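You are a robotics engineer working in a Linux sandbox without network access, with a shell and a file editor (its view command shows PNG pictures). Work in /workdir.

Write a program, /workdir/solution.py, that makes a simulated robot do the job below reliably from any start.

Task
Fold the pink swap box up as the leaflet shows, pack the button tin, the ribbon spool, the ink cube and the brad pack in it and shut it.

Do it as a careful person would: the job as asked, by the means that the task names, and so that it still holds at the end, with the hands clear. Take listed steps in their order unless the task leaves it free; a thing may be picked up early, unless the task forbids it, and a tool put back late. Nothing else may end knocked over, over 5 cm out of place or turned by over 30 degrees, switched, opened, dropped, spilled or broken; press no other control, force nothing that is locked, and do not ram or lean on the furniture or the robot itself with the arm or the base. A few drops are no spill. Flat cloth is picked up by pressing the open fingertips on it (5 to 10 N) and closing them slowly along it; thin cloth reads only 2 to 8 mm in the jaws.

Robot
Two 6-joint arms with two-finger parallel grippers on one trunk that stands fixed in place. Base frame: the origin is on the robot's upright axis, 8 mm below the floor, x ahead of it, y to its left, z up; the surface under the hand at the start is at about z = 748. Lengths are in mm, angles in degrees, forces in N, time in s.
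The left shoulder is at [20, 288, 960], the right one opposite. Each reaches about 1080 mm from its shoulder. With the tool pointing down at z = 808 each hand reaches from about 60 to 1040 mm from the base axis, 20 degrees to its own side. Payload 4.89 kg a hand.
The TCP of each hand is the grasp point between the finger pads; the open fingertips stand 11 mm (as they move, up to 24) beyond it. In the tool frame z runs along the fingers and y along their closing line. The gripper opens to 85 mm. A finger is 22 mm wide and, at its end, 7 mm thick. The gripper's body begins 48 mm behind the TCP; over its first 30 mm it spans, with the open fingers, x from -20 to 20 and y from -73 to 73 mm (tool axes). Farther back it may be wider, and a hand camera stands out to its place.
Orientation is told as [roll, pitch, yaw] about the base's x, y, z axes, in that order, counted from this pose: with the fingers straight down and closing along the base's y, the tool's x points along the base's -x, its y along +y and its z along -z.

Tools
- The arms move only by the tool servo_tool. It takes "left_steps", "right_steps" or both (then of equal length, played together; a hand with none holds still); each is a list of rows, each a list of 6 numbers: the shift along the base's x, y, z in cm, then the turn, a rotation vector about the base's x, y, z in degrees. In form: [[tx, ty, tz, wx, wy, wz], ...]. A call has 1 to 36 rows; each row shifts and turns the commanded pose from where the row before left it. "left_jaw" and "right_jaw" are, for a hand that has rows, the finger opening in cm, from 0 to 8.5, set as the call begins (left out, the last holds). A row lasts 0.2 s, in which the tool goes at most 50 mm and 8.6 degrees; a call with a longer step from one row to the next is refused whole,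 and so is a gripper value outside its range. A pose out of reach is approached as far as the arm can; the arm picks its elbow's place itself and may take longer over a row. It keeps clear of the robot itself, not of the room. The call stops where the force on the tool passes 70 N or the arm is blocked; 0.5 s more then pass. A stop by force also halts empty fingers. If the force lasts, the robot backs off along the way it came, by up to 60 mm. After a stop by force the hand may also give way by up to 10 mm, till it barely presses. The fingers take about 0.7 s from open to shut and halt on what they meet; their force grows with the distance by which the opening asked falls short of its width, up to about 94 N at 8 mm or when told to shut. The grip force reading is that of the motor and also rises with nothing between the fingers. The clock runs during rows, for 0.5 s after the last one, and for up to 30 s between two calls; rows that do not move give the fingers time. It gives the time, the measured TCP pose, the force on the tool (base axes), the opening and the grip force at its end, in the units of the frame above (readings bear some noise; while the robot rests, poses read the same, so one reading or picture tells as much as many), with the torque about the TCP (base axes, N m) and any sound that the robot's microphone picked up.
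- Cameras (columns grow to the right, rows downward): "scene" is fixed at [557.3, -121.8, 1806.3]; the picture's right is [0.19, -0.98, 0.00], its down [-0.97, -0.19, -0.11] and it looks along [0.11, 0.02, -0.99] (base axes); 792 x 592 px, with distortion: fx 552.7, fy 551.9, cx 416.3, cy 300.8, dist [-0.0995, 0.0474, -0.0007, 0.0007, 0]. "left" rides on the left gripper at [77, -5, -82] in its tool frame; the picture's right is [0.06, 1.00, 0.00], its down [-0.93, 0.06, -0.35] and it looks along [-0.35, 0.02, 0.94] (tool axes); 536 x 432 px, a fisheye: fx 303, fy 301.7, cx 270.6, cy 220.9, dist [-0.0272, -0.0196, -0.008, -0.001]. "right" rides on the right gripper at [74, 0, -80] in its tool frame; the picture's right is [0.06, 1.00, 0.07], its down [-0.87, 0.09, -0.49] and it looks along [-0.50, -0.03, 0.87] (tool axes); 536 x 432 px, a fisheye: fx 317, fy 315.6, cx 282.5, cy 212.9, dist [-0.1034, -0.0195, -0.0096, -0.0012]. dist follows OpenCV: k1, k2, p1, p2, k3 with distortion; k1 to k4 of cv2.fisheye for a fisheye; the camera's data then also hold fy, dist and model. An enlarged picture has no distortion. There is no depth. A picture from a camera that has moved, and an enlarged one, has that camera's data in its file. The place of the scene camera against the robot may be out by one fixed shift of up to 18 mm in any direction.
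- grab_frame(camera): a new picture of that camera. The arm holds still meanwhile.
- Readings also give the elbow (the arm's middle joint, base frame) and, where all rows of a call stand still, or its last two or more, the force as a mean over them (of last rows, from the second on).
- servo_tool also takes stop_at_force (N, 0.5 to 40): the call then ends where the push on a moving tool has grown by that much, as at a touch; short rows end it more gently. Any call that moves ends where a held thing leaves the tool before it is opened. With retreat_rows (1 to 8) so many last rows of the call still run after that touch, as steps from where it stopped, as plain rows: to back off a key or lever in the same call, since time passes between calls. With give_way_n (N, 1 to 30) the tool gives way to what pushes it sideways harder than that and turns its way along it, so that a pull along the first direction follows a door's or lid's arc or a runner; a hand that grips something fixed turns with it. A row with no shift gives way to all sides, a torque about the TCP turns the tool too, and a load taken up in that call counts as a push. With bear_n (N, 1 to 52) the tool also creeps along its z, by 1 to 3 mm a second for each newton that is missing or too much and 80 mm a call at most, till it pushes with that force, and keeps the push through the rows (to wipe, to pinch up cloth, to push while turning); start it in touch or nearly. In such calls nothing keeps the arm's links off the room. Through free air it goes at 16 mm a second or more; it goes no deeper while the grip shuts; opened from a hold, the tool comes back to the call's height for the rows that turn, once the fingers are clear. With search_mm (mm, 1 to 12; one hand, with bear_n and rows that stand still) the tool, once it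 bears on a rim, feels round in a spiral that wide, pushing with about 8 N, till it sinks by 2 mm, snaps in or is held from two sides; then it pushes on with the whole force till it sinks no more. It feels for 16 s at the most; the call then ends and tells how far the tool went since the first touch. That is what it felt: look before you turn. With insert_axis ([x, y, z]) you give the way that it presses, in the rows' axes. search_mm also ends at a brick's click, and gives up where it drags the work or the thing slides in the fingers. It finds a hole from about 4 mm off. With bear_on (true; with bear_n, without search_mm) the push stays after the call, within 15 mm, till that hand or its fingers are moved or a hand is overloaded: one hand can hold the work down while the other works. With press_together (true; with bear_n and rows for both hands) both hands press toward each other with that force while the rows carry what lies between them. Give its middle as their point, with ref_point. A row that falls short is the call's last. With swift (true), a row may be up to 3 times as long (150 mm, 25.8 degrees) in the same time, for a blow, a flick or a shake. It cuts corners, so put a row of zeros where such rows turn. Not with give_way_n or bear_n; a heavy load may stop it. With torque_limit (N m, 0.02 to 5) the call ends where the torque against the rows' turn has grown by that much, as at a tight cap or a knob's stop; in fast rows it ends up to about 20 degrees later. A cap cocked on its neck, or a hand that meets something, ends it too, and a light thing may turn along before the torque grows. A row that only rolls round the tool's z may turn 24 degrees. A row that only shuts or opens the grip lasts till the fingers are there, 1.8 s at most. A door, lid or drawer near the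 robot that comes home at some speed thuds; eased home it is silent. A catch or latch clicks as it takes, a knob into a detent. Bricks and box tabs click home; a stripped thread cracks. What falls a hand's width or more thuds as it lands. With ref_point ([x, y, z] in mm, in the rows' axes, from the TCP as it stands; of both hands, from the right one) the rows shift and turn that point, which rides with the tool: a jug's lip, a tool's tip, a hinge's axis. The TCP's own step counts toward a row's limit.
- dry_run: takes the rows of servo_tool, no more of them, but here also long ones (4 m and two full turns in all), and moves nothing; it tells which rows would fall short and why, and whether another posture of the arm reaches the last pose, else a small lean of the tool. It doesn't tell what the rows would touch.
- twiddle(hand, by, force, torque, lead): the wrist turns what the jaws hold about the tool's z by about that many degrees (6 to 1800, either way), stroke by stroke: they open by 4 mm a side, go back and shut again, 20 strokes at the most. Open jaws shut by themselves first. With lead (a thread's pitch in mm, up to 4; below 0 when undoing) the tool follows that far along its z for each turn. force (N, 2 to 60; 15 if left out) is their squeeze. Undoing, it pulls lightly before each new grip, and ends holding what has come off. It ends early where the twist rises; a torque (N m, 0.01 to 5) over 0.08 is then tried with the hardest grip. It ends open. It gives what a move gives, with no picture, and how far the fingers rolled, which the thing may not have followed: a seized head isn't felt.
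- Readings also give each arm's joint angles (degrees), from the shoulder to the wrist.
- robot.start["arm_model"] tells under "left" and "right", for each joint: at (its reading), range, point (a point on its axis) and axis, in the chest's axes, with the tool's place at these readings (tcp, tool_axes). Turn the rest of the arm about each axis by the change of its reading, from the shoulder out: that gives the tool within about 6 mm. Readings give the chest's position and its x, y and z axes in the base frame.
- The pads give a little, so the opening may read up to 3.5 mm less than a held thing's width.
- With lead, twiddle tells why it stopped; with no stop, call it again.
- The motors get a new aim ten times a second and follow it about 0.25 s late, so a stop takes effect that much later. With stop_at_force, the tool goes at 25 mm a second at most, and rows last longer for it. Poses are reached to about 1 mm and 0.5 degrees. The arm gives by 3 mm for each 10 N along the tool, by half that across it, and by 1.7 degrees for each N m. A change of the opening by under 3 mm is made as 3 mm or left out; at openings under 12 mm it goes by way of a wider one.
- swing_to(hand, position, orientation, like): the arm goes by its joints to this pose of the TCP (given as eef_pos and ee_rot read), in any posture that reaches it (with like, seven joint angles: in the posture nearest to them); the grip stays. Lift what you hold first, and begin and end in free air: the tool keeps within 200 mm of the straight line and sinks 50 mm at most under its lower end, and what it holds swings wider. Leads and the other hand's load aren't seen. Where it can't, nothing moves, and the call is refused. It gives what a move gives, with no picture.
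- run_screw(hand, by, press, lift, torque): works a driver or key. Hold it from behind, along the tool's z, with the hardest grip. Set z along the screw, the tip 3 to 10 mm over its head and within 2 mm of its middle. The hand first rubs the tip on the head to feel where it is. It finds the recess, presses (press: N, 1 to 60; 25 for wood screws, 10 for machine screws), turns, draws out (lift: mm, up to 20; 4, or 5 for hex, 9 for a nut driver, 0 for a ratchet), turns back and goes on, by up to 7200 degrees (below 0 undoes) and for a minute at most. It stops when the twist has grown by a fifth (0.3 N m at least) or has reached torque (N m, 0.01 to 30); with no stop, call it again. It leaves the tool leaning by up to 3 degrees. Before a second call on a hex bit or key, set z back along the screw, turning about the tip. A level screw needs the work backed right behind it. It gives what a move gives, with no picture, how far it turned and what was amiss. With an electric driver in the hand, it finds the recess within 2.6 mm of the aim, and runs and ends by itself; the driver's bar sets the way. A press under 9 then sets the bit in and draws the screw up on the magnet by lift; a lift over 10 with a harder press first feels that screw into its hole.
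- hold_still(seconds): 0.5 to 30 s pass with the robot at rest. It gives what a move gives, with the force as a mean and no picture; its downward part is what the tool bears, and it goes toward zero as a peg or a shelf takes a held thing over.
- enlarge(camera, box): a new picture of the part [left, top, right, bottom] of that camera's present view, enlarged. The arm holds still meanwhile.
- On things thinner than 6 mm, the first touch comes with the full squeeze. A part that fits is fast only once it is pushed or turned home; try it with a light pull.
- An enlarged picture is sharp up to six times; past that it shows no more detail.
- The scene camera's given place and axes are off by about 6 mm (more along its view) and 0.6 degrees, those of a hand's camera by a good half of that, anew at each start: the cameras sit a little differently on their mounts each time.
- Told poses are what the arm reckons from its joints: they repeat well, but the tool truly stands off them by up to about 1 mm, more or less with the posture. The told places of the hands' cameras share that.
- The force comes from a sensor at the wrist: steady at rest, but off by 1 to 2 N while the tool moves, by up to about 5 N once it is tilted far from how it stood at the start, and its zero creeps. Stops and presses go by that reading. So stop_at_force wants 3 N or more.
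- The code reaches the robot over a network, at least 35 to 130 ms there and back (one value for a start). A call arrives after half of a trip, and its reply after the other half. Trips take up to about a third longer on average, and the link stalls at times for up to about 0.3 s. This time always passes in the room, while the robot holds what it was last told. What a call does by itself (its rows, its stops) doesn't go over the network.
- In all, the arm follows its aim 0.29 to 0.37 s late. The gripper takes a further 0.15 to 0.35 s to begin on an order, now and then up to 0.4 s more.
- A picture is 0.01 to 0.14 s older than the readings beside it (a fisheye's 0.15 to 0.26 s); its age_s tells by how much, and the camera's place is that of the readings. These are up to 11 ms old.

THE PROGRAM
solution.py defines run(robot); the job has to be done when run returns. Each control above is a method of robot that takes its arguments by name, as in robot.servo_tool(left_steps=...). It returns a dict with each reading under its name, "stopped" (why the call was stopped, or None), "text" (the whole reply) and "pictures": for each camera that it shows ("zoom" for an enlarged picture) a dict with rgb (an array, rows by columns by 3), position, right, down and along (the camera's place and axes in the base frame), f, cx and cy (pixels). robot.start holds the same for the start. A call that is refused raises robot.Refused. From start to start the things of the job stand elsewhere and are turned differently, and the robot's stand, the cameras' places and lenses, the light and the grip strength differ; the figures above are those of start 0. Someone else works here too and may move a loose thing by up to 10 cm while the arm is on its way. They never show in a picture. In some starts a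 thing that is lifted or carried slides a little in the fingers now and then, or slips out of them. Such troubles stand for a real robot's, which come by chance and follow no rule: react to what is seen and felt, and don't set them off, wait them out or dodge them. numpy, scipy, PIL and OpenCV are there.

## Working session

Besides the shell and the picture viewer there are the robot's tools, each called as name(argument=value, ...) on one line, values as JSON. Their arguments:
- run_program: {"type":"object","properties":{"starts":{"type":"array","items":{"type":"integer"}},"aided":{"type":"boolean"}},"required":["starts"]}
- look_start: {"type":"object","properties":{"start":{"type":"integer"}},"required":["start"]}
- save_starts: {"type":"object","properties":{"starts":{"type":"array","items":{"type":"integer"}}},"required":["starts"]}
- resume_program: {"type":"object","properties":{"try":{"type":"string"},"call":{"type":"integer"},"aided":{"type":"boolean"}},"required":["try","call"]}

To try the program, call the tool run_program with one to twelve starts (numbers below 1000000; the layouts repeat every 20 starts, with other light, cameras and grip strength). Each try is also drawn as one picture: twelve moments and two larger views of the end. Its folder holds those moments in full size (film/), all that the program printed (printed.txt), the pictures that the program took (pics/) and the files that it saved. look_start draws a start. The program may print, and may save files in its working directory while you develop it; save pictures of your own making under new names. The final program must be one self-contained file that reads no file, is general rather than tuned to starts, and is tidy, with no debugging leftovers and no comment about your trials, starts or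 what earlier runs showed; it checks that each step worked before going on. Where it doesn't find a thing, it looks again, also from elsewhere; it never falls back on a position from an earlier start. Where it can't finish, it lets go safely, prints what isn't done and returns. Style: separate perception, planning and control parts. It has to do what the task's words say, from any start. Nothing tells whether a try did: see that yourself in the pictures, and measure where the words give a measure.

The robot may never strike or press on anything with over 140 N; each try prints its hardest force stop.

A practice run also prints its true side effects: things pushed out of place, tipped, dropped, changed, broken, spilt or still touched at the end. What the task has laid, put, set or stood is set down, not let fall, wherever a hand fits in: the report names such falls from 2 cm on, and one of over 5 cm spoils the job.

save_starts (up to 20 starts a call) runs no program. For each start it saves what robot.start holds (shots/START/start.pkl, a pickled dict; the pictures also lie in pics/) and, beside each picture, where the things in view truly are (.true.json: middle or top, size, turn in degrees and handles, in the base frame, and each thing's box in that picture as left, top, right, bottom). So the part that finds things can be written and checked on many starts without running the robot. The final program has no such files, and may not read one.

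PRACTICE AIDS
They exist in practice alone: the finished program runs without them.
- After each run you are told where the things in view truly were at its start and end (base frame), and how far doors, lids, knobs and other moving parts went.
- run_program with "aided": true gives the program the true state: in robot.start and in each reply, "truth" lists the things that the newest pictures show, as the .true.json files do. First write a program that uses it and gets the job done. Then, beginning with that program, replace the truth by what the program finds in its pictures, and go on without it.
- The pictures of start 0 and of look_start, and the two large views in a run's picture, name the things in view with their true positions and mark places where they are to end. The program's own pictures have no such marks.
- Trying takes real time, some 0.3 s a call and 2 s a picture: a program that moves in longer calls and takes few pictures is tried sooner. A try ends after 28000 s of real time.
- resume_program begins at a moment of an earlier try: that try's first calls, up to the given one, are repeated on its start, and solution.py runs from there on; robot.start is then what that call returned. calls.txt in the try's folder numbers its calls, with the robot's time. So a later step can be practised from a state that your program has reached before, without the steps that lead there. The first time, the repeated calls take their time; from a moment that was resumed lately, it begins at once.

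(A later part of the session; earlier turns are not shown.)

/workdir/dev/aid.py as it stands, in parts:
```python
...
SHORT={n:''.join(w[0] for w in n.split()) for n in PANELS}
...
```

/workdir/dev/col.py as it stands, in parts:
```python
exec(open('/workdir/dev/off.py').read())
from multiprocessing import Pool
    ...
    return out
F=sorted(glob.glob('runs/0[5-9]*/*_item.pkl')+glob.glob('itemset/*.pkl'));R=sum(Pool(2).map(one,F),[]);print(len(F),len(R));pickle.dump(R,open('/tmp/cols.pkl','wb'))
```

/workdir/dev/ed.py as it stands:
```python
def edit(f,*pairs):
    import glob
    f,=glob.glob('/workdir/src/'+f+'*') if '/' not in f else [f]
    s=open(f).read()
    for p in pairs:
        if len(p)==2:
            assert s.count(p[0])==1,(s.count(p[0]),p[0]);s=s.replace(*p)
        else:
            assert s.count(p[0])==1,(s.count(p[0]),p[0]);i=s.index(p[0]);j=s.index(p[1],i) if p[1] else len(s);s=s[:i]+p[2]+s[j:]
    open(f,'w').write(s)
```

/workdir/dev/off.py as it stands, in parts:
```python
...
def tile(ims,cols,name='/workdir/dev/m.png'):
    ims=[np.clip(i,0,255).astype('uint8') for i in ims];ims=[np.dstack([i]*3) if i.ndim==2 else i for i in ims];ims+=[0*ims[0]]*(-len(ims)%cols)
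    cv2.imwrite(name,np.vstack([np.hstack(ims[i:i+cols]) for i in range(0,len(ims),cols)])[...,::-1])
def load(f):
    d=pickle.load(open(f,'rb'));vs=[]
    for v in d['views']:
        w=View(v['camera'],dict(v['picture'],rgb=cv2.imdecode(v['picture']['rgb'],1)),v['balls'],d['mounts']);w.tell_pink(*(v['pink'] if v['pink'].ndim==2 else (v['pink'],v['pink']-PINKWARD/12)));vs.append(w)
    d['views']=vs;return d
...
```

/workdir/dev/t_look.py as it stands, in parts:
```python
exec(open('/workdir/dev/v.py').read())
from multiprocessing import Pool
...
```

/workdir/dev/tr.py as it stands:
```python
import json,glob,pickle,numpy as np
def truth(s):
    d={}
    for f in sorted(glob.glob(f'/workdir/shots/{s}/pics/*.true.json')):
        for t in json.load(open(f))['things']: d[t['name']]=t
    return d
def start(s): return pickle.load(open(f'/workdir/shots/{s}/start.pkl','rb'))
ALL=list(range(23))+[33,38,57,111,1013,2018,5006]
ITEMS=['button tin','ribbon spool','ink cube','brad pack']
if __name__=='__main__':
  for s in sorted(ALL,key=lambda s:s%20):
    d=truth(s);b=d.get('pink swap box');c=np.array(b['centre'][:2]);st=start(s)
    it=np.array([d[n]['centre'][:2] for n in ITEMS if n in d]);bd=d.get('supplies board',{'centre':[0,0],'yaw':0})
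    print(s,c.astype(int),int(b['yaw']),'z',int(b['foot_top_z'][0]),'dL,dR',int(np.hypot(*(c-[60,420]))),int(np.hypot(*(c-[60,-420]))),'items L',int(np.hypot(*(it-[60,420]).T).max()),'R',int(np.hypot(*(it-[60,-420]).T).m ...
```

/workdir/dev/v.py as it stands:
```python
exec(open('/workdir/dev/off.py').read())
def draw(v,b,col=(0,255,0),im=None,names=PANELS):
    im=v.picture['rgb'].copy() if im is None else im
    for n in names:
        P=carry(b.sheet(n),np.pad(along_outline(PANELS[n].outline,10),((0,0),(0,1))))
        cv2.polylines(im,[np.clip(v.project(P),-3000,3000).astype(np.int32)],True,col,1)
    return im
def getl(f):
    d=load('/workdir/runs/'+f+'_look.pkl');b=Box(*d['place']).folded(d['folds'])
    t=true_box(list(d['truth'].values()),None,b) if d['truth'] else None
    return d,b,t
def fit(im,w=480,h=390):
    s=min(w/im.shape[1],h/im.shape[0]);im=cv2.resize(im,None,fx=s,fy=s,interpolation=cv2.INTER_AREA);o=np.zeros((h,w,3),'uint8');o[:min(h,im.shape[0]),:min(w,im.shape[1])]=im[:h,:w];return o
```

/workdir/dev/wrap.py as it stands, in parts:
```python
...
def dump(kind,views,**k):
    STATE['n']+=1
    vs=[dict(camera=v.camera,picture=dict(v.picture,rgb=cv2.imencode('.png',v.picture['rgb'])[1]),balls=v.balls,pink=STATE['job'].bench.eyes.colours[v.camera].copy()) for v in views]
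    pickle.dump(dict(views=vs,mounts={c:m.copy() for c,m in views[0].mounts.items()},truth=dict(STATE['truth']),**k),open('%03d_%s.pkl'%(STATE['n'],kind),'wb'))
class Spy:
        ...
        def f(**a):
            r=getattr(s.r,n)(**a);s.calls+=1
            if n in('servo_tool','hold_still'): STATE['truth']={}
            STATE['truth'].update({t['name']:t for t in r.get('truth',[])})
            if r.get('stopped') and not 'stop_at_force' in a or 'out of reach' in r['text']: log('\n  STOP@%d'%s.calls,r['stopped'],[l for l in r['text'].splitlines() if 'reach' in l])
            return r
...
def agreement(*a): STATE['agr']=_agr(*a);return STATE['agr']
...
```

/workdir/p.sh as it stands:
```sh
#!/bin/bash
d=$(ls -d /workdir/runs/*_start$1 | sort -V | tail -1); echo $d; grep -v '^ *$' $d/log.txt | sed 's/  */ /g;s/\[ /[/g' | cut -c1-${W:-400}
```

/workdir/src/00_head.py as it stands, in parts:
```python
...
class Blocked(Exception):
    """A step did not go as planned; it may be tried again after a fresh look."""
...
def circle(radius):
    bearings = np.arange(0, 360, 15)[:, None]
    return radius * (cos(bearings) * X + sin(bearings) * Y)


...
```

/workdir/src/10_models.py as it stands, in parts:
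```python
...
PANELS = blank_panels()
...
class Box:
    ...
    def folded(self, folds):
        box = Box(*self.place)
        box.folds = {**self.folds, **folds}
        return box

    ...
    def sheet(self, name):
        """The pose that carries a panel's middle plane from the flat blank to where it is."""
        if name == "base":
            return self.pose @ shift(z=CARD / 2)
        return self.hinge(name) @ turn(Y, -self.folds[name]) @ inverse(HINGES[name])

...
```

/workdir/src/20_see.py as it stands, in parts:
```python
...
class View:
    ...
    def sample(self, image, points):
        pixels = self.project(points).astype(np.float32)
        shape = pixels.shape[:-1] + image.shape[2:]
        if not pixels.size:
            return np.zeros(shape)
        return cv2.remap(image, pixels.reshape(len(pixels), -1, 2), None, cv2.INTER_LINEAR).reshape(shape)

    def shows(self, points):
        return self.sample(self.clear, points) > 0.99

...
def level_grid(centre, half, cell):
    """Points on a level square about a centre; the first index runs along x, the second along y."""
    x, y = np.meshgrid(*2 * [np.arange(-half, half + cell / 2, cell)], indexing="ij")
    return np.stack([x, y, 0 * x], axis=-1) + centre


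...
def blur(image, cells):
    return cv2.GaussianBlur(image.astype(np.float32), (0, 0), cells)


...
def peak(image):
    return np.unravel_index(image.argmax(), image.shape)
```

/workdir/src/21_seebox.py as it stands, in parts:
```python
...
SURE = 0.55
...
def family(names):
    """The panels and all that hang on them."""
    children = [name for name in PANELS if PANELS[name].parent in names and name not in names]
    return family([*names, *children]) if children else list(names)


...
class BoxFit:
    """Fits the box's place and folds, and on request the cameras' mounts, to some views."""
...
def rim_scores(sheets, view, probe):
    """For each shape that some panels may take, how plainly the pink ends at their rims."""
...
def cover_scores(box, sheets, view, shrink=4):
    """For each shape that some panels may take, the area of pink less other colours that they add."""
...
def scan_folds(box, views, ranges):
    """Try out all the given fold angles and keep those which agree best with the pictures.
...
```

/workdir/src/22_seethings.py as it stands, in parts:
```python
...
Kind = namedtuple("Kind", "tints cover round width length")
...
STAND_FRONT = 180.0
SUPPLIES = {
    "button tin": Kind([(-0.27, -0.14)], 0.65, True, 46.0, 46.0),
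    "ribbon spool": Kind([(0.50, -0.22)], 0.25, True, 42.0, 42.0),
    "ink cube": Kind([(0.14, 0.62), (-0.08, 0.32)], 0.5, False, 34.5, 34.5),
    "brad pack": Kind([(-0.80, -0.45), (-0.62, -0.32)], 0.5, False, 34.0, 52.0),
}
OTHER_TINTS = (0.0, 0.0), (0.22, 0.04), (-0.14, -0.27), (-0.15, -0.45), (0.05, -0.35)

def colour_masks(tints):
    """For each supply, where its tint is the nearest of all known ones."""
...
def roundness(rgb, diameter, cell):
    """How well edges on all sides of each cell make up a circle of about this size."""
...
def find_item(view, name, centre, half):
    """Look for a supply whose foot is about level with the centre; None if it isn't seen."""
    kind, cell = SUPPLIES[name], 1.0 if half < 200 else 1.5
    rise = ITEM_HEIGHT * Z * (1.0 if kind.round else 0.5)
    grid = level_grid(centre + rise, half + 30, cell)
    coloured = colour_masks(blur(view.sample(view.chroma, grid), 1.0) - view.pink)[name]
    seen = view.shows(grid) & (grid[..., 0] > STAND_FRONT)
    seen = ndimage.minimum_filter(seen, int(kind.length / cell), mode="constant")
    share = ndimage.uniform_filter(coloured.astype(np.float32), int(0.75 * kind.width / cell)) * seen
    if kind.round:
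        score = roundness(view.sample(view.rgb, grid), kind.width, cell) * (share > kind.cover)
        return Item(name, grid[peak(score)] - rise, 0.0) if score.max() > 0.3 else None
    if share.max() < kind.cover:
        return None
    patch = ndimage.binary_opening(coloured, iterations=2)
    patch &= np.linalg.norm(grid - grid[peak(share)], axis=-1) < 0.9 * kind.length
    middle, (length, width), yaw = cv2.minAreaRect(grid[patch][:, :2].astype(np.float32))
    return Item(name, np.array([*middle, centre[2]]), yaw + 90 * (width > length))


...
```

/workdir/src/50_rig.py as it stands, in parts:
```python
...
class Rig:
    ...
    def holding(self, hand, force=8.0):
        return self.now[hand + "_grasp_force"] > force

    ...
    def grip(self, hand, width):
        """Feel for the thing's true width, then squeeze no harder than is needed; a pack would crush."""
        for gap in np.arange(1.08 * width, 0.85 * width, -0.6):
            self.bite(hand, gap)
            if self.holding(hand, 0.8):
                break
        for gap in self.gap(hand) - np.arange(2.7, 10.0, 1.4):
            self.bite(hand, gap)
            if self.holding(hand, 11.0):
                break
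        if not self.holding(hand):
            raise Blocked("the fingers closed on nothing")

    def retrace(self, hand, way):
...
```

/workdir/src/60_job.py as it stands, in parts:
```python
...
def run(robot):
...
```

View /workdir/dev/m.png

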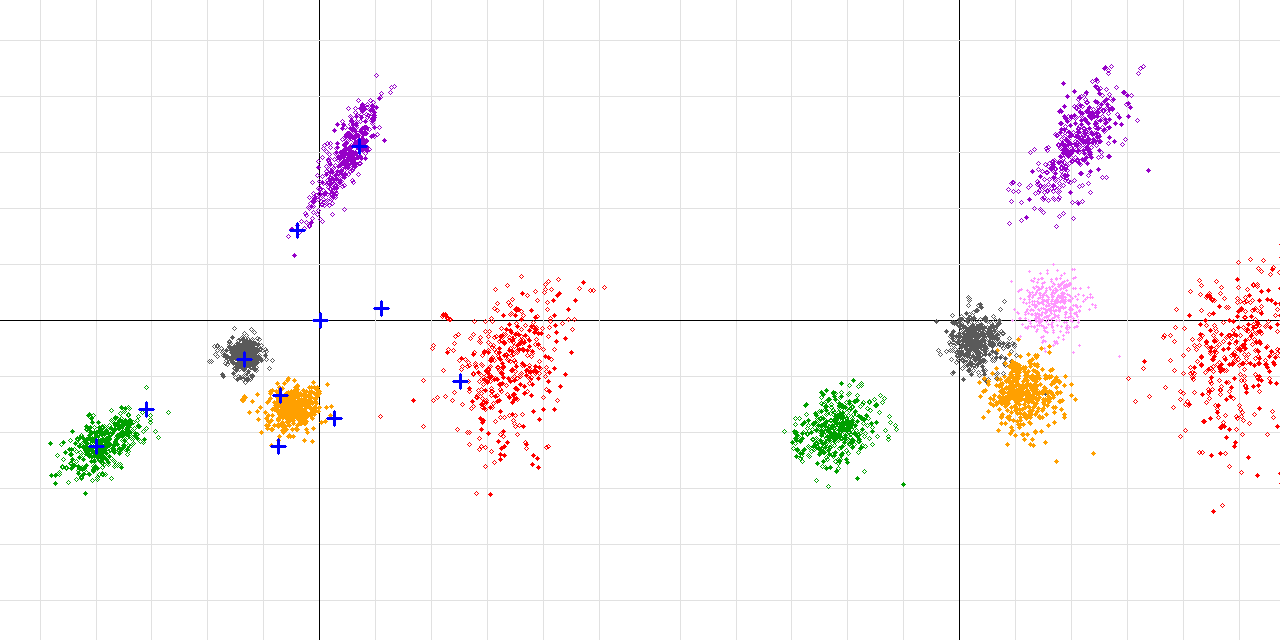

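```bash
cd /workdir && python3 - <<'E'
exec(open('dev/ed.py').read())
edit('22',('Kind([(0.50, -0.22)], 0.25,','Kind([(0.50, -0.25), (0.36, 0.02)], 0.25,'),('OTHER_TINTS = (0.0, 0.0), (0.22, 0.04), ','OTHER_TINTS = (0.0, 0.0), '))
E
cat > dev/t_items2.py <<'E'
exec(open('/workdir/dev/off.py').read())
from multiprocessing import Pool
def one(f):
    d=load(f);v=d['views'][0];out=[]
    known=[n for n in SUPPLIES if n in d['truth']]
    if not known: return out
    c0=np.mean([d['truth'][n]['centre'] for n in known if d['name'] in (n,None)] or [d['centre']],axis=0);cell=1.5
    for n in known:
        if d['name'] not in (n,None): continue
        kind=SUPPLIES[n];c=np.array(d['truth'][n]['centre'],float)+(0,0,9.7*kind.round)
        G=level_grid(c,300,cell);M=colour_masks(blur(v.sample(v.chroma,G),1.0)-v.pink)[n]
        seen=ndimage.minimum_filter(v.shows(G)&(G[...,0]>STAND_FRONT),int(kind.length/cell),mode='constant')
        sh=ndimage.uniform_filter(M.astype('f4'),int(.75*kind.width/cell))*seen;D=np.linalg.norm(G-c,axis=-1)
        if kind.round:
            r=roundness(v.sample(v.rgb,G),kind.width,cell);k=peak(r*(D<14));own=(sh[k],r[k]);fs=r*(sh>kind.cover)*(D>30);vis=seen[k]
        else: own=((sh*(D<14)).max(),1);fs=sh*(D>50);vis=seen[D<8].all()
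        out.append((n,v.camera=='scene',f,bool(vis),*map(float,own),float(fs.max()),G[peak(fs)]))
    return out
F=sorted(glob.glob('runs/0[6-9]*/*_item.pkl')+glob.glob('itemset/*.pkl'));R=sum(Pool(2).map(one,F,4),[]);print(len(F),len(R));pickle.dump(R,open('/tmp/it2.pkl','wb'))
s=lambda f:f.replace('runs/','').replace('itemset/','').replace('_item.pkl','').replace('start','')
for n in SUPPLIES:
    r=[x for x in R if x[0]==n];v=[x for x in r if x[3]]
    print(n,len(v),'\n share',[(s(x[2]),round(x[4],2)) for x in sorted(v,key=lambda x:x[4])[:6]],'\n round',[(s(x[2]),round(x[5],2)) for x in sorted(v,key=lambda x:x[5])[:6] if x[5]<1],'\n false',[(s(x[2]),round(x[6],2)) for x in sorted(r,key=lambda x:-x[6])[:6]])
E
export OMP_NUM_THREADS=1 OPENBLAS_NUM_THREADS=1; time python3 dev/t_items2.py
```

```text
1121 2147
button tin 461 
 share [('235_left', 0.85), ('202_left', 0.89), ('079_88/025', 0.91), ('071_50/025', 0.93), ('28_left', 0.93), ('074_44/026', 0.93)] 
 round [('36_right', 0.42), ('258_left', 0.46), ('4_left', 0.5), ('088_102/006', 0.5), ('208_left', 0.51), ('074_41/008', 0.52)] 
 false [('071_51/031', 0.5), ('078_48/006', 0.43), ('088_100/022', 0.42), ('079_80/023', 0.41), ('22_right', 0.38), ('088_102/028', 0.35)]
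ribbon spool 431 
 share [('258_left', 0.0), ('20_scene', 0.23), ('203_left', 0.24), ('38_left', 0.34), ('258_right', 0.35), ('238_left', 0.36)] 
 round [('258_left', 0.35), ('20_scene', 0.41), ('38_left', 0.53), ('203_left', 0.55), ('212_left', 0.6), ('243_left', 0.62)] 
 false [('38_left', 0.41), ('062_36/007', 0.4), ('244_scene', 0.38), ('20_scene', 0.38), ('30_left', 0.35), ('238_left', 0.34)]
ink cube 432 
 share [('088_105/027', 0.91), ('088_82/026', 0.93), ('079_82/026', 0.94), ('081_82/001', 0.95), ('079_85/028', 0.96), ('074_65/037', 0.98)] 
 round [] 
 false [('27_left', 0.18), ('218_left', 0.13), ('207_left', 0.09), ('217_left', 0.08), ('258_left', 0.06), ('2018_left', 0.05)]
brad pack 413 
 share [('232_scene', 0.8), ('071_43/040', 0.81), ('079_83/034', 0.82), ('071_51/038', 0.82), ('1013_right', 0.83), ('071_43/041', 0.83)] 
 round [] 
 false [('258_left', 0.79), ('217_left', 0.61), ('17_left', 0.5), ('58_left', 0.43), ('20_scene', 0.35), ('062_36/005', 0.28)]
real	6m5.437s
user	11m45.134s
sys	0m11.664s
```

```bash
cd /workdir && python3 - <<'E'
exec(open('/workdir/dev/v.py').read())
R=pickle.load(open('/tmp/it2.pkl','rb'));ims=[]
def add(x,c,label):
    v=load(x[2])['views'][0];im=v.sample(v.rgb,level_grid(c,75,0.75)).astype('uint8').copy();cv2.circle(im,(100,100),3,(0,255,255),-1);cv2.putText(im,label,(2,14),0,0.45,(0,0,0),3);cv2.putText(im,label,(2,14),0,0.45,(255,255,255),1);ims.append(im)
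s=lambda f:f.replace('runs/','').replace('itemset/','').replace('_item.pkl','').replace('start','')
for n,k in (('button tin',6),('ribbon spool',6),('brad pack',3)):
    for x in sorted([x for x in R if x[0]==n],key=lambda x:-x[6])[:k]: add(x,x[7],'F %s %s'%(n[:3],s(x[2])))
for x in sorted([x for x in R if x[0]=='ribbon spool' and x[3]],key=lambda x:x[4])[:3]: add(x,np.array(load(x[2])['truth'][x[0]]['centre'])+(0,0,9.7),'T '+s(x[2]))
tile(ims,6)
E
```

```text
(no output)
```

View /workdir/dev/m.png

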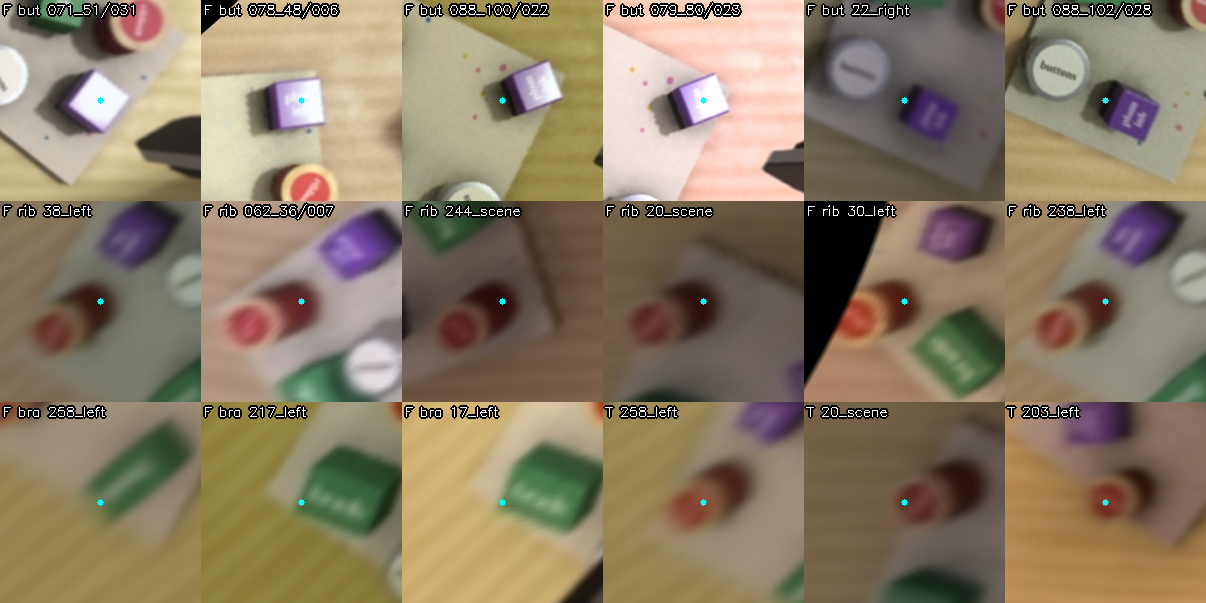

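```bash
cd /workdir && python3 - <<'E'
exec(open('/workdir/dev/v.py').read())
d,b,t=getl('088_start101/014');print(b.folds,d['scans'],t.folds)
ims=[fit(draw(v,t,names=['left back ear']),400,330) for v in d['views']]+[fit(np.dstack([v.pinkness*255*v.clear]*3).astype('uint8'),400,330) for v in d['views']]
tile(ims,3)
E
W=900 ./p.sh 101 | grep -A3 "fold_ear left back" | cut -c1-300
```

```text
{'front wall': 0.0, 'wall top': 0.0, 'inner wall': 0.0, 'back wall': 0.0, 'lid': 0.0, 'flap': 0.0, 'left side': 85.0, 'right side': np.float64(92.84894366114736), 'left front ear': np.float64(91.26482287222424), 'right front ear': np.float64(-41.92534753930605), 'left back ear': 89.0, 'right back ear': np.float64(-40.226644399935765), 'left wing': 0.0, 'right wing': 0.0} ({'left back ear': range(0, 126, 2)},) {'front wall': 0.0, 'wall top': -0.0, 'inner wall': -0.0, 'back wall': -0.0, 'lid': 0.0, 'flap': 0.0, 'left side': 85.1, 'right side': np.float64(92.84894366114736), 'left front ear': 88.7, 'right front ear': np.float64(-41.92534753930605), 'left back ear': 91.6, 'right back ear': np.float64(-40.226644399935765), 'left wing': 0.0, 'right wing': 0.0}
# fold_ear left back ear t=145 c82 gl 0.5 0.95 stage 37 press r 33N dwell 1N 34N lbe=157 l: [0 0 0] 
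 L14 0.91 ls=85 lbe=1(-90)
# fold_ear left back ear 1 t=178 c96 gl 0.1 0.94 stage 37 press r 33N dwell 1N 33N lbe=154 ls=81 l: [0 0 0] 
 L15 0.93 ls=82 rfe=-44 lbe=92
# fold_ear right front ear t=209 c110 gl 0.5 0.95 stage 37 press r 28N dwell 2N 28N rfe=147 rs=85 lfe=89 l: [0 -1 -1] 
 L16 0.94 rs=84 rfe=88
```

View /workdir/dev/m.png

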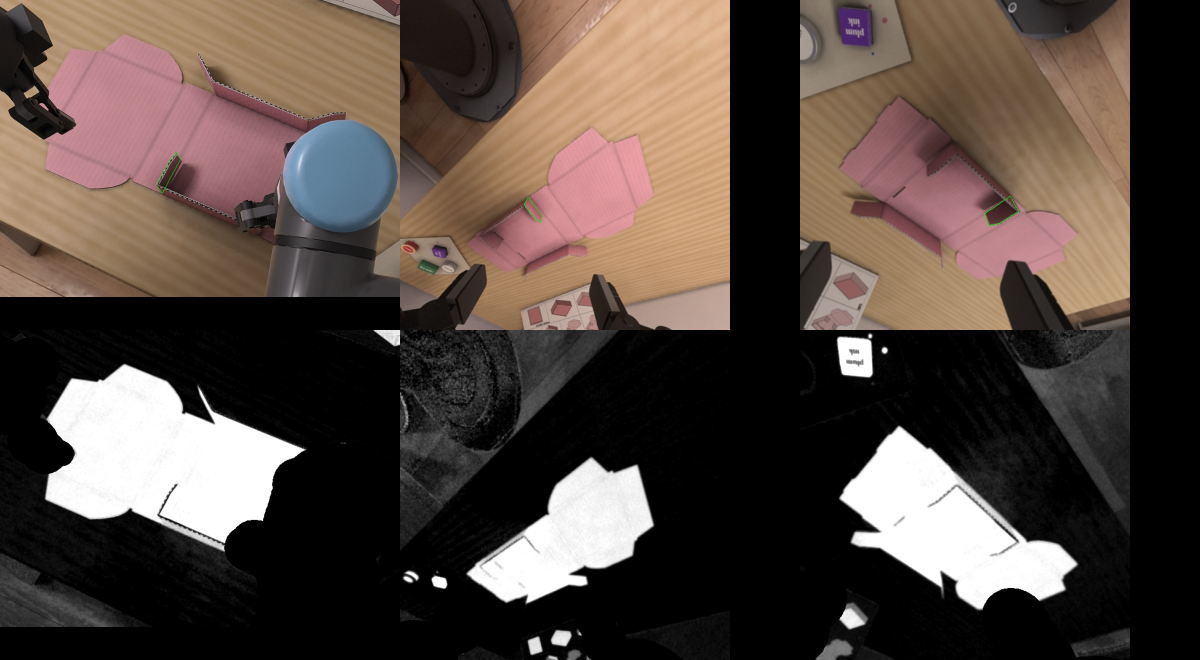

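```bash
cd /workdir && python3 - <<'E'
exec(open('/workdir/dev/v.py').read())
d,b,t=getl('088_start101/014');views=d['views'];n='left back ear'
firm=[k for k in PANELS if k!=n];bent=[k for k in firm if abs(b.folds.get(k,0))>10]
f=BoxFit(b,views,bent,firm).run((10,6,3))
A=list(range(0,126,2));shapes=[f.folded({n:a}) for a in A];sheets={n:np.array([s.sheet(n) for s in shapes])}
for v in views:
    r=rim_scores(sheets,v,1.5);c=cover_scores(f,sheets,v)/100
    print(v.camera,'rim',r[[0,1,2,3,20,43,44,45,46,47]].round(1),'cover',c[[0,1,2,3,20,45]].round(1))
for a in (0,2,90,92): print(a,agreement(f.folded({n:a}),views,[n]),agreement(f.folded({n:a}),views))
E
ls dev/*.py; cat dev/misses.py
```

```text
scene rim [ 4.6  4.9  3.5  1.7 -1.5 -3.3 -3.6 -0.   4.3  4.6] cover [-0.1  0.   0.   0.   0.   0. ]
left rim [5.  5.5 4.9 4.3 2.2 2.6 3.  3.5 3.6 2.7] cover [0. 0. 0. 0. 0. 0.]
right rim [ 4.2  3.9  2.7  1.5 -1.7 -0.6  0.7  1.8  2.3  2.1] cover [0. 0. 0. 0. 0. 0.]
0 0.5106382978723404 0.9067357512953368
2 0.5434782608695652 0.9126050420168067
90 0.8148148148148148 0.9365351629502573
92 0.8214285714285714 0.9366438356164384
dev/aid.py
dev/col.py
dev/ed.py
dev/ev.py
dev/ev2.py
dev/ev3.py
dev/exp.py
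dev/lay.py
dev/lib0.py
dev/main1.py
dev/misses.py
dev/mk_itemset.py
dev/mock.py
dev/mock2.py
dev/mont.py
dev/off.py
dev/ops0.py
dev/ops1.py
dev/plan_view.py
dev/rect0.py
dev/res.py
dev/st.py
dev/t1.py
dev/t2.py
dev/t3.py
dev/t97.py
dev/t_all.py
dev/t_items.py
dev/t_items2.py
dev/t_lid.py
dev/t_look.py
dev/t_shut.py
dev/t_table.py
dev/tr.py
dev/v.py
dev/wrap.py
dev/x_lock.py
dev/x_shut.py
dev/x_tuck.py
dev/x_wing.py
import re,glob,sys,collections
C=collections.Counter()
for d in sorted(sum((glob.glob('runs/%s*/log.txt'%p) for p in sys.argv[1:]),[])):
    S=re.sub(r' +',' ',open(d).read()).split('\n#')[1:];head=lambda s:s.split(' t=')[0].strip()
    for i,s in enumerate(S):
        nxt=head(S[i+1]) if i+1<len(S) else '';n=head(s).split()[0]
        retry=bool(re.fullmatch(r'(raise_side \d|(?!raise_side)[a-z_ ]+) \d',nxt));C[n,retry]+=1
        if retry and n!='pack': print(d[5:17],re.sub(r'\s*\n\s*',' ¶ ',s)[:200])
print({n:(C[n,True],C[n,False]) for n,_ in C})
```

```bash
cd /workdir && cat dev/t_look.py; ls runs/0[7-9]*/*_look.pkl | wc -l
```

```text
exec(open('/workdir/dev/v.py').read())
from multiprocessing import Pool
import collections
_init=BoxFit.__init__;SL=[15]
def init(s,box,views,folds=(),*a,**k):
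    _init(s,box,views,folds,*a,**k);s.slack[4:4+len(folds)]=SL[0]
BoxFit.__init__=init
def one(f):
    d,b,t=getl(f[5:-9]);out={}
    if t is None or not any('front wall' in s for s in d['scans']) and len(sys.argv)<3: return f,out
    for sl in eval(sys.argv[1]):
        SL[0]=sl;x=track_box(b,d['views'],d['scans'],d['settled'])
        out[sl]=x and {n:x.folds[n]-v for n,v in t.seen.items() if n not in d['settled'] and (abs(v)>5 or abs(x.folds[n])>5)}
    return f,out
R=Pool(2).map(one,sorted(glob.glob('runs/07[14]*/*_look.pkl')));pickle.dump(R,open('/tmp/look.pkl','wb'))
for sl in eval(sys.argv[1]):
    E=collections.defaultdict(list)
    for f,o in R:
        for n,e in (o.get(sl) or {}).items(): E[n.split()[-1] if 'wall' not in n else n].append(abs(e))
    print(sl,sum(sl in o and o[sl] is None for f,o in R),*['%s %d %.1f/%.1f/%s;'%(n,len(e),np.median(e),np.percentile(e,95),np.sort(e)[-3:].round().astype(int)) for n,e in E.items()])
1032
```

```bash
cd /workdir && cat > dev/t_look2.py <<'E'
exec(open('/workdir/dev/v.py').read())
from multiprocessing import Pool
def one(f):
    d,box,t=getl(f[5:-9]);views,scans,settled=d['views'],d['scans'],d['settled']
    if t is None or not scans: return None
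    loose = family([name for ranges in scans for name in ranges])
    firm = [name for name in PANELS if name not in loose]
    bent = [name for name in firm if abs(box.folds.get(name, 0)) > 10 and name not in settled]
    found = BoxFit(box, views, bent, firm).run((10, 6, 3))
    if agreement(found, views, firm) < SURE: return None
    sc=found
    for ranges in scans: sc = scan_folds(sc, views, ranges)
    free=bent + [name for name in loose if name not in settled];out=[]
    for s in (sc,found):
        x=BoxFit(s,views,free).run();e={n:x.folds[n]-v for n,v in t.seen.items() if n in loose and n not in settled}
        k=max(e,key=lambda n:abs(e[n]),default=None);out.append((agreement(x,views),agreement(x,views,loose),k and SHORT[k],e.get(k,0)))
    return f[5:-9],len(views),out
R=[r for r in Pool(2).map(one,sorted(glob.glob('runs/0[78]*/*_look.pkl')),4) if r];pickle.dump(R,open('/tmp/look2.pkl','wb'));print(len(R))
E
export OMP_NUM_THREADS=1 OPENBLAS_NUM_THREADS=1; time python3 dev/t_look2.py; python3 - <<'E'
import pickle
R=pickle.load(open('/tmp/look2.pkl','rb'))
for f,n,(a,b) in R:
    if abs(a[3])>10 or (b[1]>a[1] and abs(b[3])>abs(a[3])+3): print(f,n,'scan %.2f %.2f %s %.0f'%a,'| exp %.2f %.2f %s %.0f'%b)
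E
```

```text
763
070_start58/001 3 scan 0.92 0.83 wt -10 | exp 0.93 0.88 wt -17
071_start26/017 3 scan 0.90 0.82 iw -93 | exp 0.91 0.83 wt 6
071_start42/015 3 scan 0.95 0.90 iw 11 | exp 0.94 0.85 iw 8
071_start42/021 2 scan 0.81 0.68 bw -11 | exp 0.87 0.86 lw -6
071_start43/030 2 scan 0.91 0.81 lw -54 | exp 0.94 0.90 lw 4
071_start52/016 3 scan 0.97 0.95 iw 12 | exp 0.97 0.92 wt -6
071_start53/016 3 scan 0.89 0.74 iw 29 | exp 0.81 0.34 fw 19
071_start53/017 3 scan 0.96 0.95 wt -11 | exp 0.79 0.32 wt -23
071_start53/022 2 scan 0.84 0.78 lw 34 | exp 0.86 0.80 rw 5
071_start55/019 2 scan 0.95 0.95 lw 32 | exp 0.95 0.95 rw -3
074_start41/020 3 scan 0.92 0.84 iw 11 | exp 0.91 0.78 wt -5
074_start44/014 3 scan 0.90 0.86 iw 3 | exp 0.90 0.87 iw 12
074_start44/015 3 scan 0.91 0.95 iw 12 | exp 0.90 0.95 iw 9
074_start44/018 2 scan 0.94 0.95 lw -29 | exp 0.94 0.96 l 1
074_start47/014 3 scan 0.96 0.95 iw 12 | exp 0.95 0.91 iw 10
074_start48/016 3 scan 0.90 0.77 iw 28 | exp 0.95 0.96 iw 11
074_start56/016 3 scan 0.91 0.78 wt -15 | exp 0.93 0.93 wt -1
074_start56/020 2 scan 0.92 0.92 lw 30 | exp 0.93 0.93 rw -2
074_start59/014 3 scan 0.82 0.56 wt 40 | exp 0.95 0.92 iw 17
074_start60/018 2 scan 0.86 0.90 l 4 | exp 0.86 0.90 lw -8
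074_start60/021 3 scan 0.83 0.85 lw 28 | exp 0.84 0.90 lw 1
074_start65/022 3 scan 0.96 0.92 wt -11 | exp 0.96 0.91 wt -11
074_start78/020 2 scan 0.86 0.88 rw 36 | exp 0.84 0.85 f 6
079_start80/016 3 scan 0.89 0.94 iw -92 | exp 0.89 0.97 iw 5
079_start86/021 2 scan 0.86 0.88 rw -22 | exp 0.86 0.92 rw 2
079_start87/019 2 scan 0.77 0.74 rw -32 | exp 0.83 0.90 bw -3
079_start88/020 2 scan 0.85 0.91 lw 12 | exp 0.84 0.89 lw -9
079_start88/021 2 scan 0.92 0.92 rw -21 | exp 0.92 0.90 rw -7
079_start89/016 3 scan 0.90 0.62 iw 11 | exp 0.93 0.86 fw -4
087_start91/021 3 scan 0.91 0.98 wt 11 | exp 0.91 0.98 wt 10
087_start92/020 2 scan 0.82 0.79 l -4 | exp 0.92 0.94 f 9
087_start93/020 2 scan 0.83 0.80 lw -10 | exp 0.84 0.81 rw 4
087_start94/034 2 scan 0.85 0.84 rw -17 | exp 0.87 0.92 l 3
087_start95/015 3 scan 0.92 0.81 wt -20 | exp 0.92 0.82 wt -28
087_start95/019 2 scan 0.85 0.75 rw -30 | exp 0.89 0.88 lw -8
087_start96/016 3 scan 0.86 0.74 iw -76 | exp 0.88 0.87 wt -24
087_start97/016 3 scan 0.82 0.56 iw 35 | exp 0.93 0.93 iw 3
087_start97/017 3 scan 0.93 0.92 iw 23 | exp 0.92 0.86 iw 27
087_start97/018 3 scan 0.83 0.59 iw 34 | exp 0.93 0.92 iw 21
087_start97/019 3 scan 0.93 0.89 wt -32 | exp 0.92 0.85 iw 26
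087_start97/020 3 scan 0.83 0.58 iw 33 | exp 0.93 0.91 wt -28
087_start97/021 3 scan 0.93 0.91 iw 22 | exp 0.92 0.87 iw 27
087_start97/022 3 scan 0.82 0.56 iw 35 | exp 0.93 0.92 iw 21
087_start97/023 3 scan 0.89 0.74 iw 38 | exp 0.92 0.85 iw 27
087_start97/024 3 scan 0.82 0.53 iw 34 | exp 0.93 0.89 wt -33
087_start97/025 3 scan 0.88 0.71 iw 38 | exp 0.92 0.84 iw 25
087_start97/026 3 scan 0.83 0.56 iw 35 | exp 0.93 0.90 wt -33
087_start98/016 3 scan 0.89 0.77 wt -3 | exp 0.95 0.97 wt 10
087_start98/019 2 scan 0.93 0.91 bw 2 | exp 0.94 0.93 lw -6
087_start99/015 3 scan 0.96 0.94 iw -88 | exp 0.95 0.93 wt 1
088_start100/018 2 scan 0.79 0.86 l 3 | exp 0.80 0.89 lw -7
088_start100/019 2 scan 0.89 0.91 rw 43 | exp 0.91 0.95 lw -3
088_start101/014 3 scan 0.91 0.54 lbe -90 | exp 0.93 0.82 lbe 1
088_start102/021 2 scan 0.86 0.85 lw -51 | exp 0.86 0.85 lw -51
088_start102/024 2 scan 0.84 0.75 rw -47 | exp 0.84 0.75 rw -47
088_start103/026 2 scan 0.92 0.84 lw -52 | exp 0.96 0.95 bw -2
088_start104/019 2 scan 0.88 0.74 f 14 | exp 0.91 0.84 f 5
088_start97/021 2 scan 0.85 0.70 rw -33 | exp 0.92 0.90 lw -4
real	3m54.503s
user	7m31.580s
sys	0m7.657s
```

```bash
cd /workdir && python3 - <<'E'
exec(open('dev/ed.py').read())
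edit('21',('''    for ranges in scans:
        found = scan_folds(found, views, ranges)
    return BoxFit(found, views, bent + [name for name in loose if name not in settled]).run()
''','''    scanned, free = found, bent + [name for name in loose if name not in settled]
    for ranges in scans:
        scanned = scan_folds(scanned, views, ranges)
    fits = [BoxFit(shape, views, free).run() for shape in dict.fromkeys((scanned, found))]
    return max(fits, key=lambda fit: agreement(fit, views, loose or firm))
'''))
edit('50',('''            if self.holding(hand, 0.8):
                break
        for gap''','''            if self.holding(hand, 0.8):
                break
        else:
            raise Blocked("the fingers closed on nothing")
        for gap'''),('''        if not self.holding(hand):
            raise Blocked("the fingers closed on nothing")
''','''        if not self.holding(hand):
            raise Blocked("the fingers get no hold")
'''))
E
for d in runs/07[149]* runs/08[78]*; do echo $(basename $d) $(grep -o "grip [0-9]*N" $d/log.txt | head -1) $(grep -c "# shape_lid" $d/log.txt) $(grep -o "dwell [0-9]*N [0-9]*N[^:]*[lr]w=1[0-9][0-9][^:]*: \[[^]]*\]" $d/log.txt | tr -s ' ' | sed 's/dwell//' | tr '\n' ';'); done | sort -k3 -n | cut -c1-170; cat dev/res.py; grep -n "" runs/088_start102/calls.txt | sed -n '236,250p' | cut -c1-150
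```

```text
071_start41 0
074_start48 0
079_start81 0
087_start97 0
071_start26 1 2N 3N lw=169 l: [1 2 1]; 4N 3N rw=168 l=36 lw=99 bw=55 l: [-3 0 4];
071_start50 1 3N 5N lw=169 wt=94 r: [ 3 -1 -3]; 3N 5N rw=164 lw=99 wt=94 r: [-3 0 -3];
074_start49 1 3N 4N lw=168 wt=94 r: [ 1 1 -2]; 4N 4N rw=168 lw=98 wt=94 r: [-1 -1 -2];
074_start65 1 3N 9N lw=166 l=34 bw=57 r: [ 3 -6 -1]; 3N 2N rw=166 lw=97 r: [-3 2 -2];
071_start43 1 4N 4N lw=169 r: [ 3 -1 2]; 4N 5N rw=162 l=22 lw=99 r: [-3 -1 -1];
071_start53 1 4N 4N lw=168 r: [-1 1 2]; 4N 5N rw=168 l=40 lw=98 bw=50 r: [ 1 -1 -2];
071_start54 1 4N 3N lw=168 r: [ 1 1 -1]; 4N 3N rw=162 lw=98 r: [-1 1 2];
071_start55 1 4N 6N lw=165 r: [-1 0 -1]; 3N 4N rw=166 lw=97 r: [0 1 0];
074_start41 1 4N 4N lw=167 iw=87 r: [ 1 -1 2]; 4N 3N rw=165 lw=98 iw=87 r: [-2 1 1];
074_start44 1 4N 6N lw=165 wt=94 r: [-3 0 1]; 3N 8N rw=168 lw=96 wt=94 r: [ 2 -3 0];
074_start60 1 4N 5N lw=168 bw=71 r: [ 3 -1 0]; 4N 2N rw=168 lw=99 r: [-2 2 -1];
071_start42 1 5N 4N lw=168 r: [-1 3 2]; 6N 6N rw=169 lw=98 r: [-2 -2 0];
071_start51 1 5N 3N lw=164 l: [ 7 0 -1]; 6N 4N rw=166 lw=96 l: [ 1 -2 0];
074_start47 1 5N 5N lw=171 l=19 bw=71 wt=87 r: [ 0 -1 -1]; 5N 4N rw=163 lw=100 wt=87 r: [0 0 0]; 2N 27N f=118 l=8 wt=87 lw=100 l: [-1 0 -2];
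074_start56 1 5N 1N lw=166 r: [1 3 2]; 4N 5N rw=167 lw=97 r: [-2 1 -3];
074_start59 1 5N 3N lw=167 l: [-1 -1 0]; 7N 3N rw=167 lw=98 l: [ 2 -2 1];
074_start77 1 5N 3N lw=165 r: [0 1 4]; 4N 5N rw=167 lw=97 r: [0 0 3];
074_start78 1 5N 3N lw=162 l: [ 2 0 -2]; 5N 3N rw=162 lw=95 l: [-2 -2 3];
071_start52 1 7N 6N lw=166 l=39 wt=94 l: [-3 -2 3]; 5N 4N rw=170 l=38 lw=97 bw=52 wt=94 l: [1 0 2]; 34N 3N f=116 l=18 bw=10 rw=100 lw=97 iw=85 r: [1 1 0];
088_start102 grip 16N 3 3N 3N lw=167 r: [ 1 4 -2]; 3N 3N rw=168 lw=98 r: [ 1 1 -1];
087_start90 grip 21N 1 3N 4N lw=171 l=41 bw=50 r: [ 0 -1 0]; 3N 3N rw=162 l=40 lw=100 bw=51 r: [0 1 0]; 4N 29N f=115 l=22 lw=100 rw=95 l: [ 2 -2 -1];
088_start105 grip 21N 1 4N 5N lw=167 r: [-1 -1 3]; 3N 4N rw=162 lw=98 r: [-1 0 3];
088_start100 grip 23N 1 5N 6N lw=167 r: [ 0 -2 -1]; 5N 4N rw=159 lw=98 r: [1 0 0];
088_start103 grip 26N 1 5N 5N lw=166 r: [-3 1 -1]; 4N 3N rw=165 lw=97 r: [-3 1 -1];
087_start96 grip 27N 1 3N 4N lw=163 l=23 bw=67 r: [-1 -1 2]; 3N 6N rw=165 lw=96 r: [ 0 -2 0];
088_start104 grip 27N 1 3N 4N lw=164 r: [0 0 0]; 3N 3N rw=166 lw=96 r: [0 0 1];
088_start101 grip 31N 1 3N 7N lw=166 r: [-3 -1 -2]; 4N 7N rw=166 lw=97 r: [ 2 -2 -2];
087_start91 grip 32N 1 2N 4N lw=166 rbe=97 l: [3 1 3]; 4N 3N rw=166 lw=97 rbe=97 l: [-3 -1 -1];
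079_start88 grip 33N 1 2N 3N lw=166 l: [ 4 3 -1]; 3N 3N rw=167 l=38 lw=97 bw=52 l: [-4 1 0];
079_start86 grip 34N 1 4N 3N lw=168 wt=94 l: [ 1 -1 1]; 3N 4N rw=163 lw=98 wt=94 l: [0 1 1];
087_start81 grip 46N 1 4N 6N lw=168 r: [ 3 -2 -2]; 4N 1N rw=166 lw=98 r: [-1 2 0];
079_start83 grip 50N 1 4N 5N lw=167 r: [ 2 -2 1]; 7N 6N rw=162 lw=98 r: [ 2 -2 0];
087_start98 grip 50N 1 2N 4N lw=166 l: [1 1 0]; 5N 4N rw=165 lw=97 l: [-1 -1 0];
087_start94 grip 56N 1 7N 4N lw=169 l: [-2 -3 2]; 5N 4N rw=167 lw=99 l: [2 0 2];
088_start97 grip 58N 1 5N 4N lw=168 wt=94 r: [ 3 0 -2]; 4N 5N rw=163 lw=99 wt=94 r: [-2 -1 -3];
079_start84 grip 61N 1 5N 9N lw=166 r: [-4 -3 0]; 5N 8N rw=165 lw=98 r: [5 1 0];
087_start99 grip 62N 1 3N 4N lw=167 l: [ 1 0 -1]; 3N 4N rw=168 lw=98 l: [-2 1 -1];
087_start93 grip 70N 1 4N 2N lw=168 r: [3 2 0]; 3N 4N rw=167 lw=98 r: [-4 -1 0];
079_start80 grip 80N 1 6N 5N lw=166 r: [ 3 0 -3]; 6N 5N rw=167 l=23 lw=97 bw=67 r: [-1 1 -3];
079_start89 grip 84N 1 4N 3N lw=168 r: [0 1 1]; 3N 5N rw=164 lw=98 r: [ 2 0 -1];
087_start95 grip 85N 1 5N 3N lw=166 wt=94 r: [1 0 3]; 5N 4N rw=166 lw=97 wt=94 r: [0 0 2];
079_start85 grip 88N 1 3N 4N lw=165 r: [ 0 4 -1]; 2N 6N rw=165 lw=97 r: [ 3 2 -2];
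079_start82 grip 90N 1 5N 9N lw=170 l=38 bw=52 r: [ 0 -2 -5]; 4N 8N rw=162 lw=100 r: [ 2 0 -5];
087_start82 grip 90N 1 4N 9N lw=169 r: [-1 -2 -5]; 5N 8N rw=162 lw=99 r: [ 2 0 -4];
087_start92 grip 90N 1 4N 5N lw=166 l: [ 1 1 -3]; 4N 5N rw=170 lw=97 l: [ 2 2 -1]; 32N 1N f=114 l=21 lw=97 rw=100 r: [-1 0 0];
088_start82 grip 90N 1 5N 9N lw=169 l=28 bw=63 r: [ 0 -2 -5]; 5N 7N rw=166 lw=99 r: [ 2 0 -5];
079_start87 grip 92N 1 4N 4N lw=169 r: [ 1 0 -2]; 6N 3N rw=162 lw=99 r: [-1 2 0];
import base64
def resume(robot):
    S=pickle.loads(base64.b64decode(SAVED));patch_start(robot)
    robot.start['pictures']={c:dict(p,rgb=np.zeros(p['rgb'],'uint8')) for c,p in S['first'].items()}
    job=STATE['job']=Job(Spy(robot));b=job.bench;e=b.eyes;STATE['step']=S['step']
    e.mounts.update(S['mounts']);e.colours={c:p if p.ndim==2 else np.array([p,p-PINKWARD/12]) for c,p in S['pinks'].items()};e.first_poses=S['poses'];b.box=Box(*S['place']).folded(S['folds']);b.leaflet=S['leaflet'];b.items={i[0]:Item(*i) for i in S['items']}
    b.board=S['outlines'][-1][0];job.planner.furnish(b.box,b.leaflet,b.board,S['ground']);job.unsure=[];b.settled=S.get('settled',set(TRAY) if S['step']>10 else set());job.sides=S.get('sides',SIDES)
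    job.todo=list(job.steps())[S['step']:];return job
def verbose(keys):
    def after(s,r,*a):
        b=STATE['job'].box;t=tbox(b);log('\n   c%d'%s.robot.calls,*['%s%s F%s g%.0f/%.0f'%(h[0],carry(inverse(b.pose)@s.pose(h),(0,0,fingertip(s.gap(h)))).round().astype(int),(b.pose[:3,:3].T@s.force(h)).round().astype(int),s.gap(h),s.now[h+'_grasp_force']) for h in a[0]],t and show(t,keys).split(']')[1],s.heard,end='')
    spy(Rig,'play',after)
def run(robot):
    try: main(resume(robot))
    except Exception:
        import traceback;log(traceback.format_exc()[-700:])
def fine(name,pics=True):
    def after(s,r,*a):
        b=STATE['job'].box;tr=STATE['truth'].get('pink swap box '+name);t=tbox(b)
        log('\n   c%d'%s.robot.calls,*['%s%s aim%s rot%s F%s g%.1f'%(h[0],carry(inverse(b.pose)@s.pose(h),(0,0,fingertip(s.gap(h)))),b.pose[:3,:3].T@(s.aims[h]-s.pose(h))[:3,3],difference(s.aims[h],s.pose(h))[1],(b.pose[:3,:3].T@s.force(h)),s.gap(h)) for h in a[0]],tr and tr['now'],t and t.place,end='')
        if pics and max(s.pose(h)[2,3] for h in HANDS)<b.place[2]+40: [snap(s.robot,h,'%s%02d'%(h[0],s.robot.calls)) for h in HANDS]
    spy(Rig,'play',after)
236:236 431.1 s enlarge
237:237 431.2 s enlarge
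238:238 434.0 s servo_tool
239:239 437.1 s servo_tool
240:240 438.4 s servo_tool
241:241 444.2 s servo_tool
242:242 446.9 s servo_tool
243:243 449.4 s servo_tool
244:244 452.3 s servo_tool
245:245 454.7 s servo_tool
246:246 457.6 s servo_tool
247:247 457.7 s enlarge
248:248 457.8 s enlarge
249:249 457.9 s enlarge
250:250 472.0 s servo_tool
```

```bash
cd /workdir && cat dev/aid.py; ls runs/088_start102/state*; cat dev/x_wing.py
```

```text
def wrap(d): return (d+180)%360-180
import time,pickle
np.set_printoptions(precision=1,suppress=True,linewidth=200)
TN={'lid flap':'flap','left lid wing':'left wing','right lid wing':'right wing'}
SHORT={n:''.join(w[0] for w in n.split()) for n in PANELS}
PIV={'back wall':(0,81.5),'front wall':(0,-81.5),'left side':(-91.5,0),'right side':(91.5,0)}
def true_box(tr,z0=None,prev=None):
    A=[];B=[];folds={};y0=None
    for x in tr:
        n=x['name'][14:]
        if x['name']=='pink swap box':A.append((0,0));B.append(x['centre'][:2]);zz=x['foot_top_z'][0];y0=x['yaw'];tl=x['tilt']
        elif n in PIV:A.append(PIV[n]);B.append(x['pivot'][:2])
        if 'moves' in x: folds[TN.get(n,n)]=x['now']
    if y0 is None:
        b=prev.folded(folds);b.seen=folds;b.tilt=-1;return b
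    A=np.array(A,float)@[1,1j];B=np.array(B,float)@[1,1j]
    a=np.angle(np.sum((B-B.mean())*np.conj(A-A.mean()))+3300*np.exp(1j*np.radians(y0)));c=B.mean()-A.mean()*np.exp(1j*a)
    b=Box(c.real,c.imag,zz if z0 is None else z0,np.degrees(a))
    if prev: b.folds.update(prev.folds)
    b.folds.update(folds);b.seen=folds;b.tilt=tl
    return b
def show(b,keys=None):
    return '%s t%g '%(b.place,getattr(b,'tilt',0))+' '.join('%s=%.0f'%(SHORT[n],v) for n,v in b.folds.items() if n in getattr(b,'seen',b.folds) and (keys is None or SHORT[n] in keys.split()))
def zoom(robot,P,half,name):
    c=robot.start.setdefault('pictures',{}).get('scene')
    if c is None: c=robot.start['pictures']['scene']=robot.grab_frame(camera='scene')['pictures']['scene']
    d=np.array(P)-c['position'];z=d@c['along'];u=c['f']*(d@c['right'])/z+c['cx'];v=c['f']*(d@c['down'])/z+c['cy'];k=half*c['f']/z
    r=robot.enlarge(camera='scene',box=[int(max(0,u-k*4/3)),int(max(0,v-k)),int(min(792,u+k*4/3)),int(min(592,v+k))])
    cv2.imwrite(name+'.jpg',r['pictures']['zoom']['rgb'][...,::-1]);return r
def snap(robot,cam,name):
    r=robot.grab_frame(camera=cam);cv2.imwrite(name+'.jpg',r['pictures'][cam]['rgb'][...,::-1]);return r
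def patch_start(robot):
    rg=[[-170,170],[-95,112],[0,0],[2,164],[-66,273],[-170,170],[-175,175]]
    robot.start.setdefault('arm_model',{'left':{'point':[[60,420,0]],'range':rg},'right':{'point':[[60,-420,0]],'range':rg}})
runs/088_start102/state_0.pkl
runs/088_start102/state_106.pkl
runs/088_start102/state_120.pkl
runs/088_start102/state_134.pkl
runs/088_start102/state_148.pkl
runs/088_start102/state_169.pkl
runs/088_start102/state_196.pkl
runs/088_start102/state_217.pkl
runs/088_start102/state_23.pkl
runs/088_start102/state_339.pkl
runs/088_start102/state_369.pkl
runs/088_start102/state_407.pkl
runs/088_start102/state_45.pkl
runs/088_start102/state_452.pkl
runs/088_start102/state_487.pkl
runs/088_start102/state_65.pkl
runs/088_start102/state_79.pkl
runs/088_start102/state_93.pkl
def main(job):
    f=Rig.follow
    def follow(s,h,route,*n):
        if 'bend' in route and route['bend'].limit==14:
            f(s,h,route,'near');b=job.box;hinge=b.hinge('left wing');o=OTHER[h]
            p0=route['bend'].poses[0];facing=p0@DOWN;facing[:3,3]=0
            for a in (-20,-5,3,8,13,18,25,35,45,60,75,90,110):
                s.move({h:sweep(hinge,facing,np.interp(a,*SPIRAL),[a])});s.robot.grab_frame(camera=o);s.robot.grab_frame(camera='scene');t=tbox(b)
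                log('\n',a,(b.pose[:3,:3].T@s.force(h)).round(1),'T%.2f g%.1f/%.0f'%(s.now[o+'_ft_torque'][2],s.gap(o),s.now[o+'_grasp_force']),t and show(t,'lw'),end='')
                if np.linalg.norm(s.force(h))>12: break
            raise Trouble('end')
        f(s,h,route,*n)
    Rig.follow=follow
    with contextlib.suppress(Trouble): job.attempt(job.todo[0][1])
```

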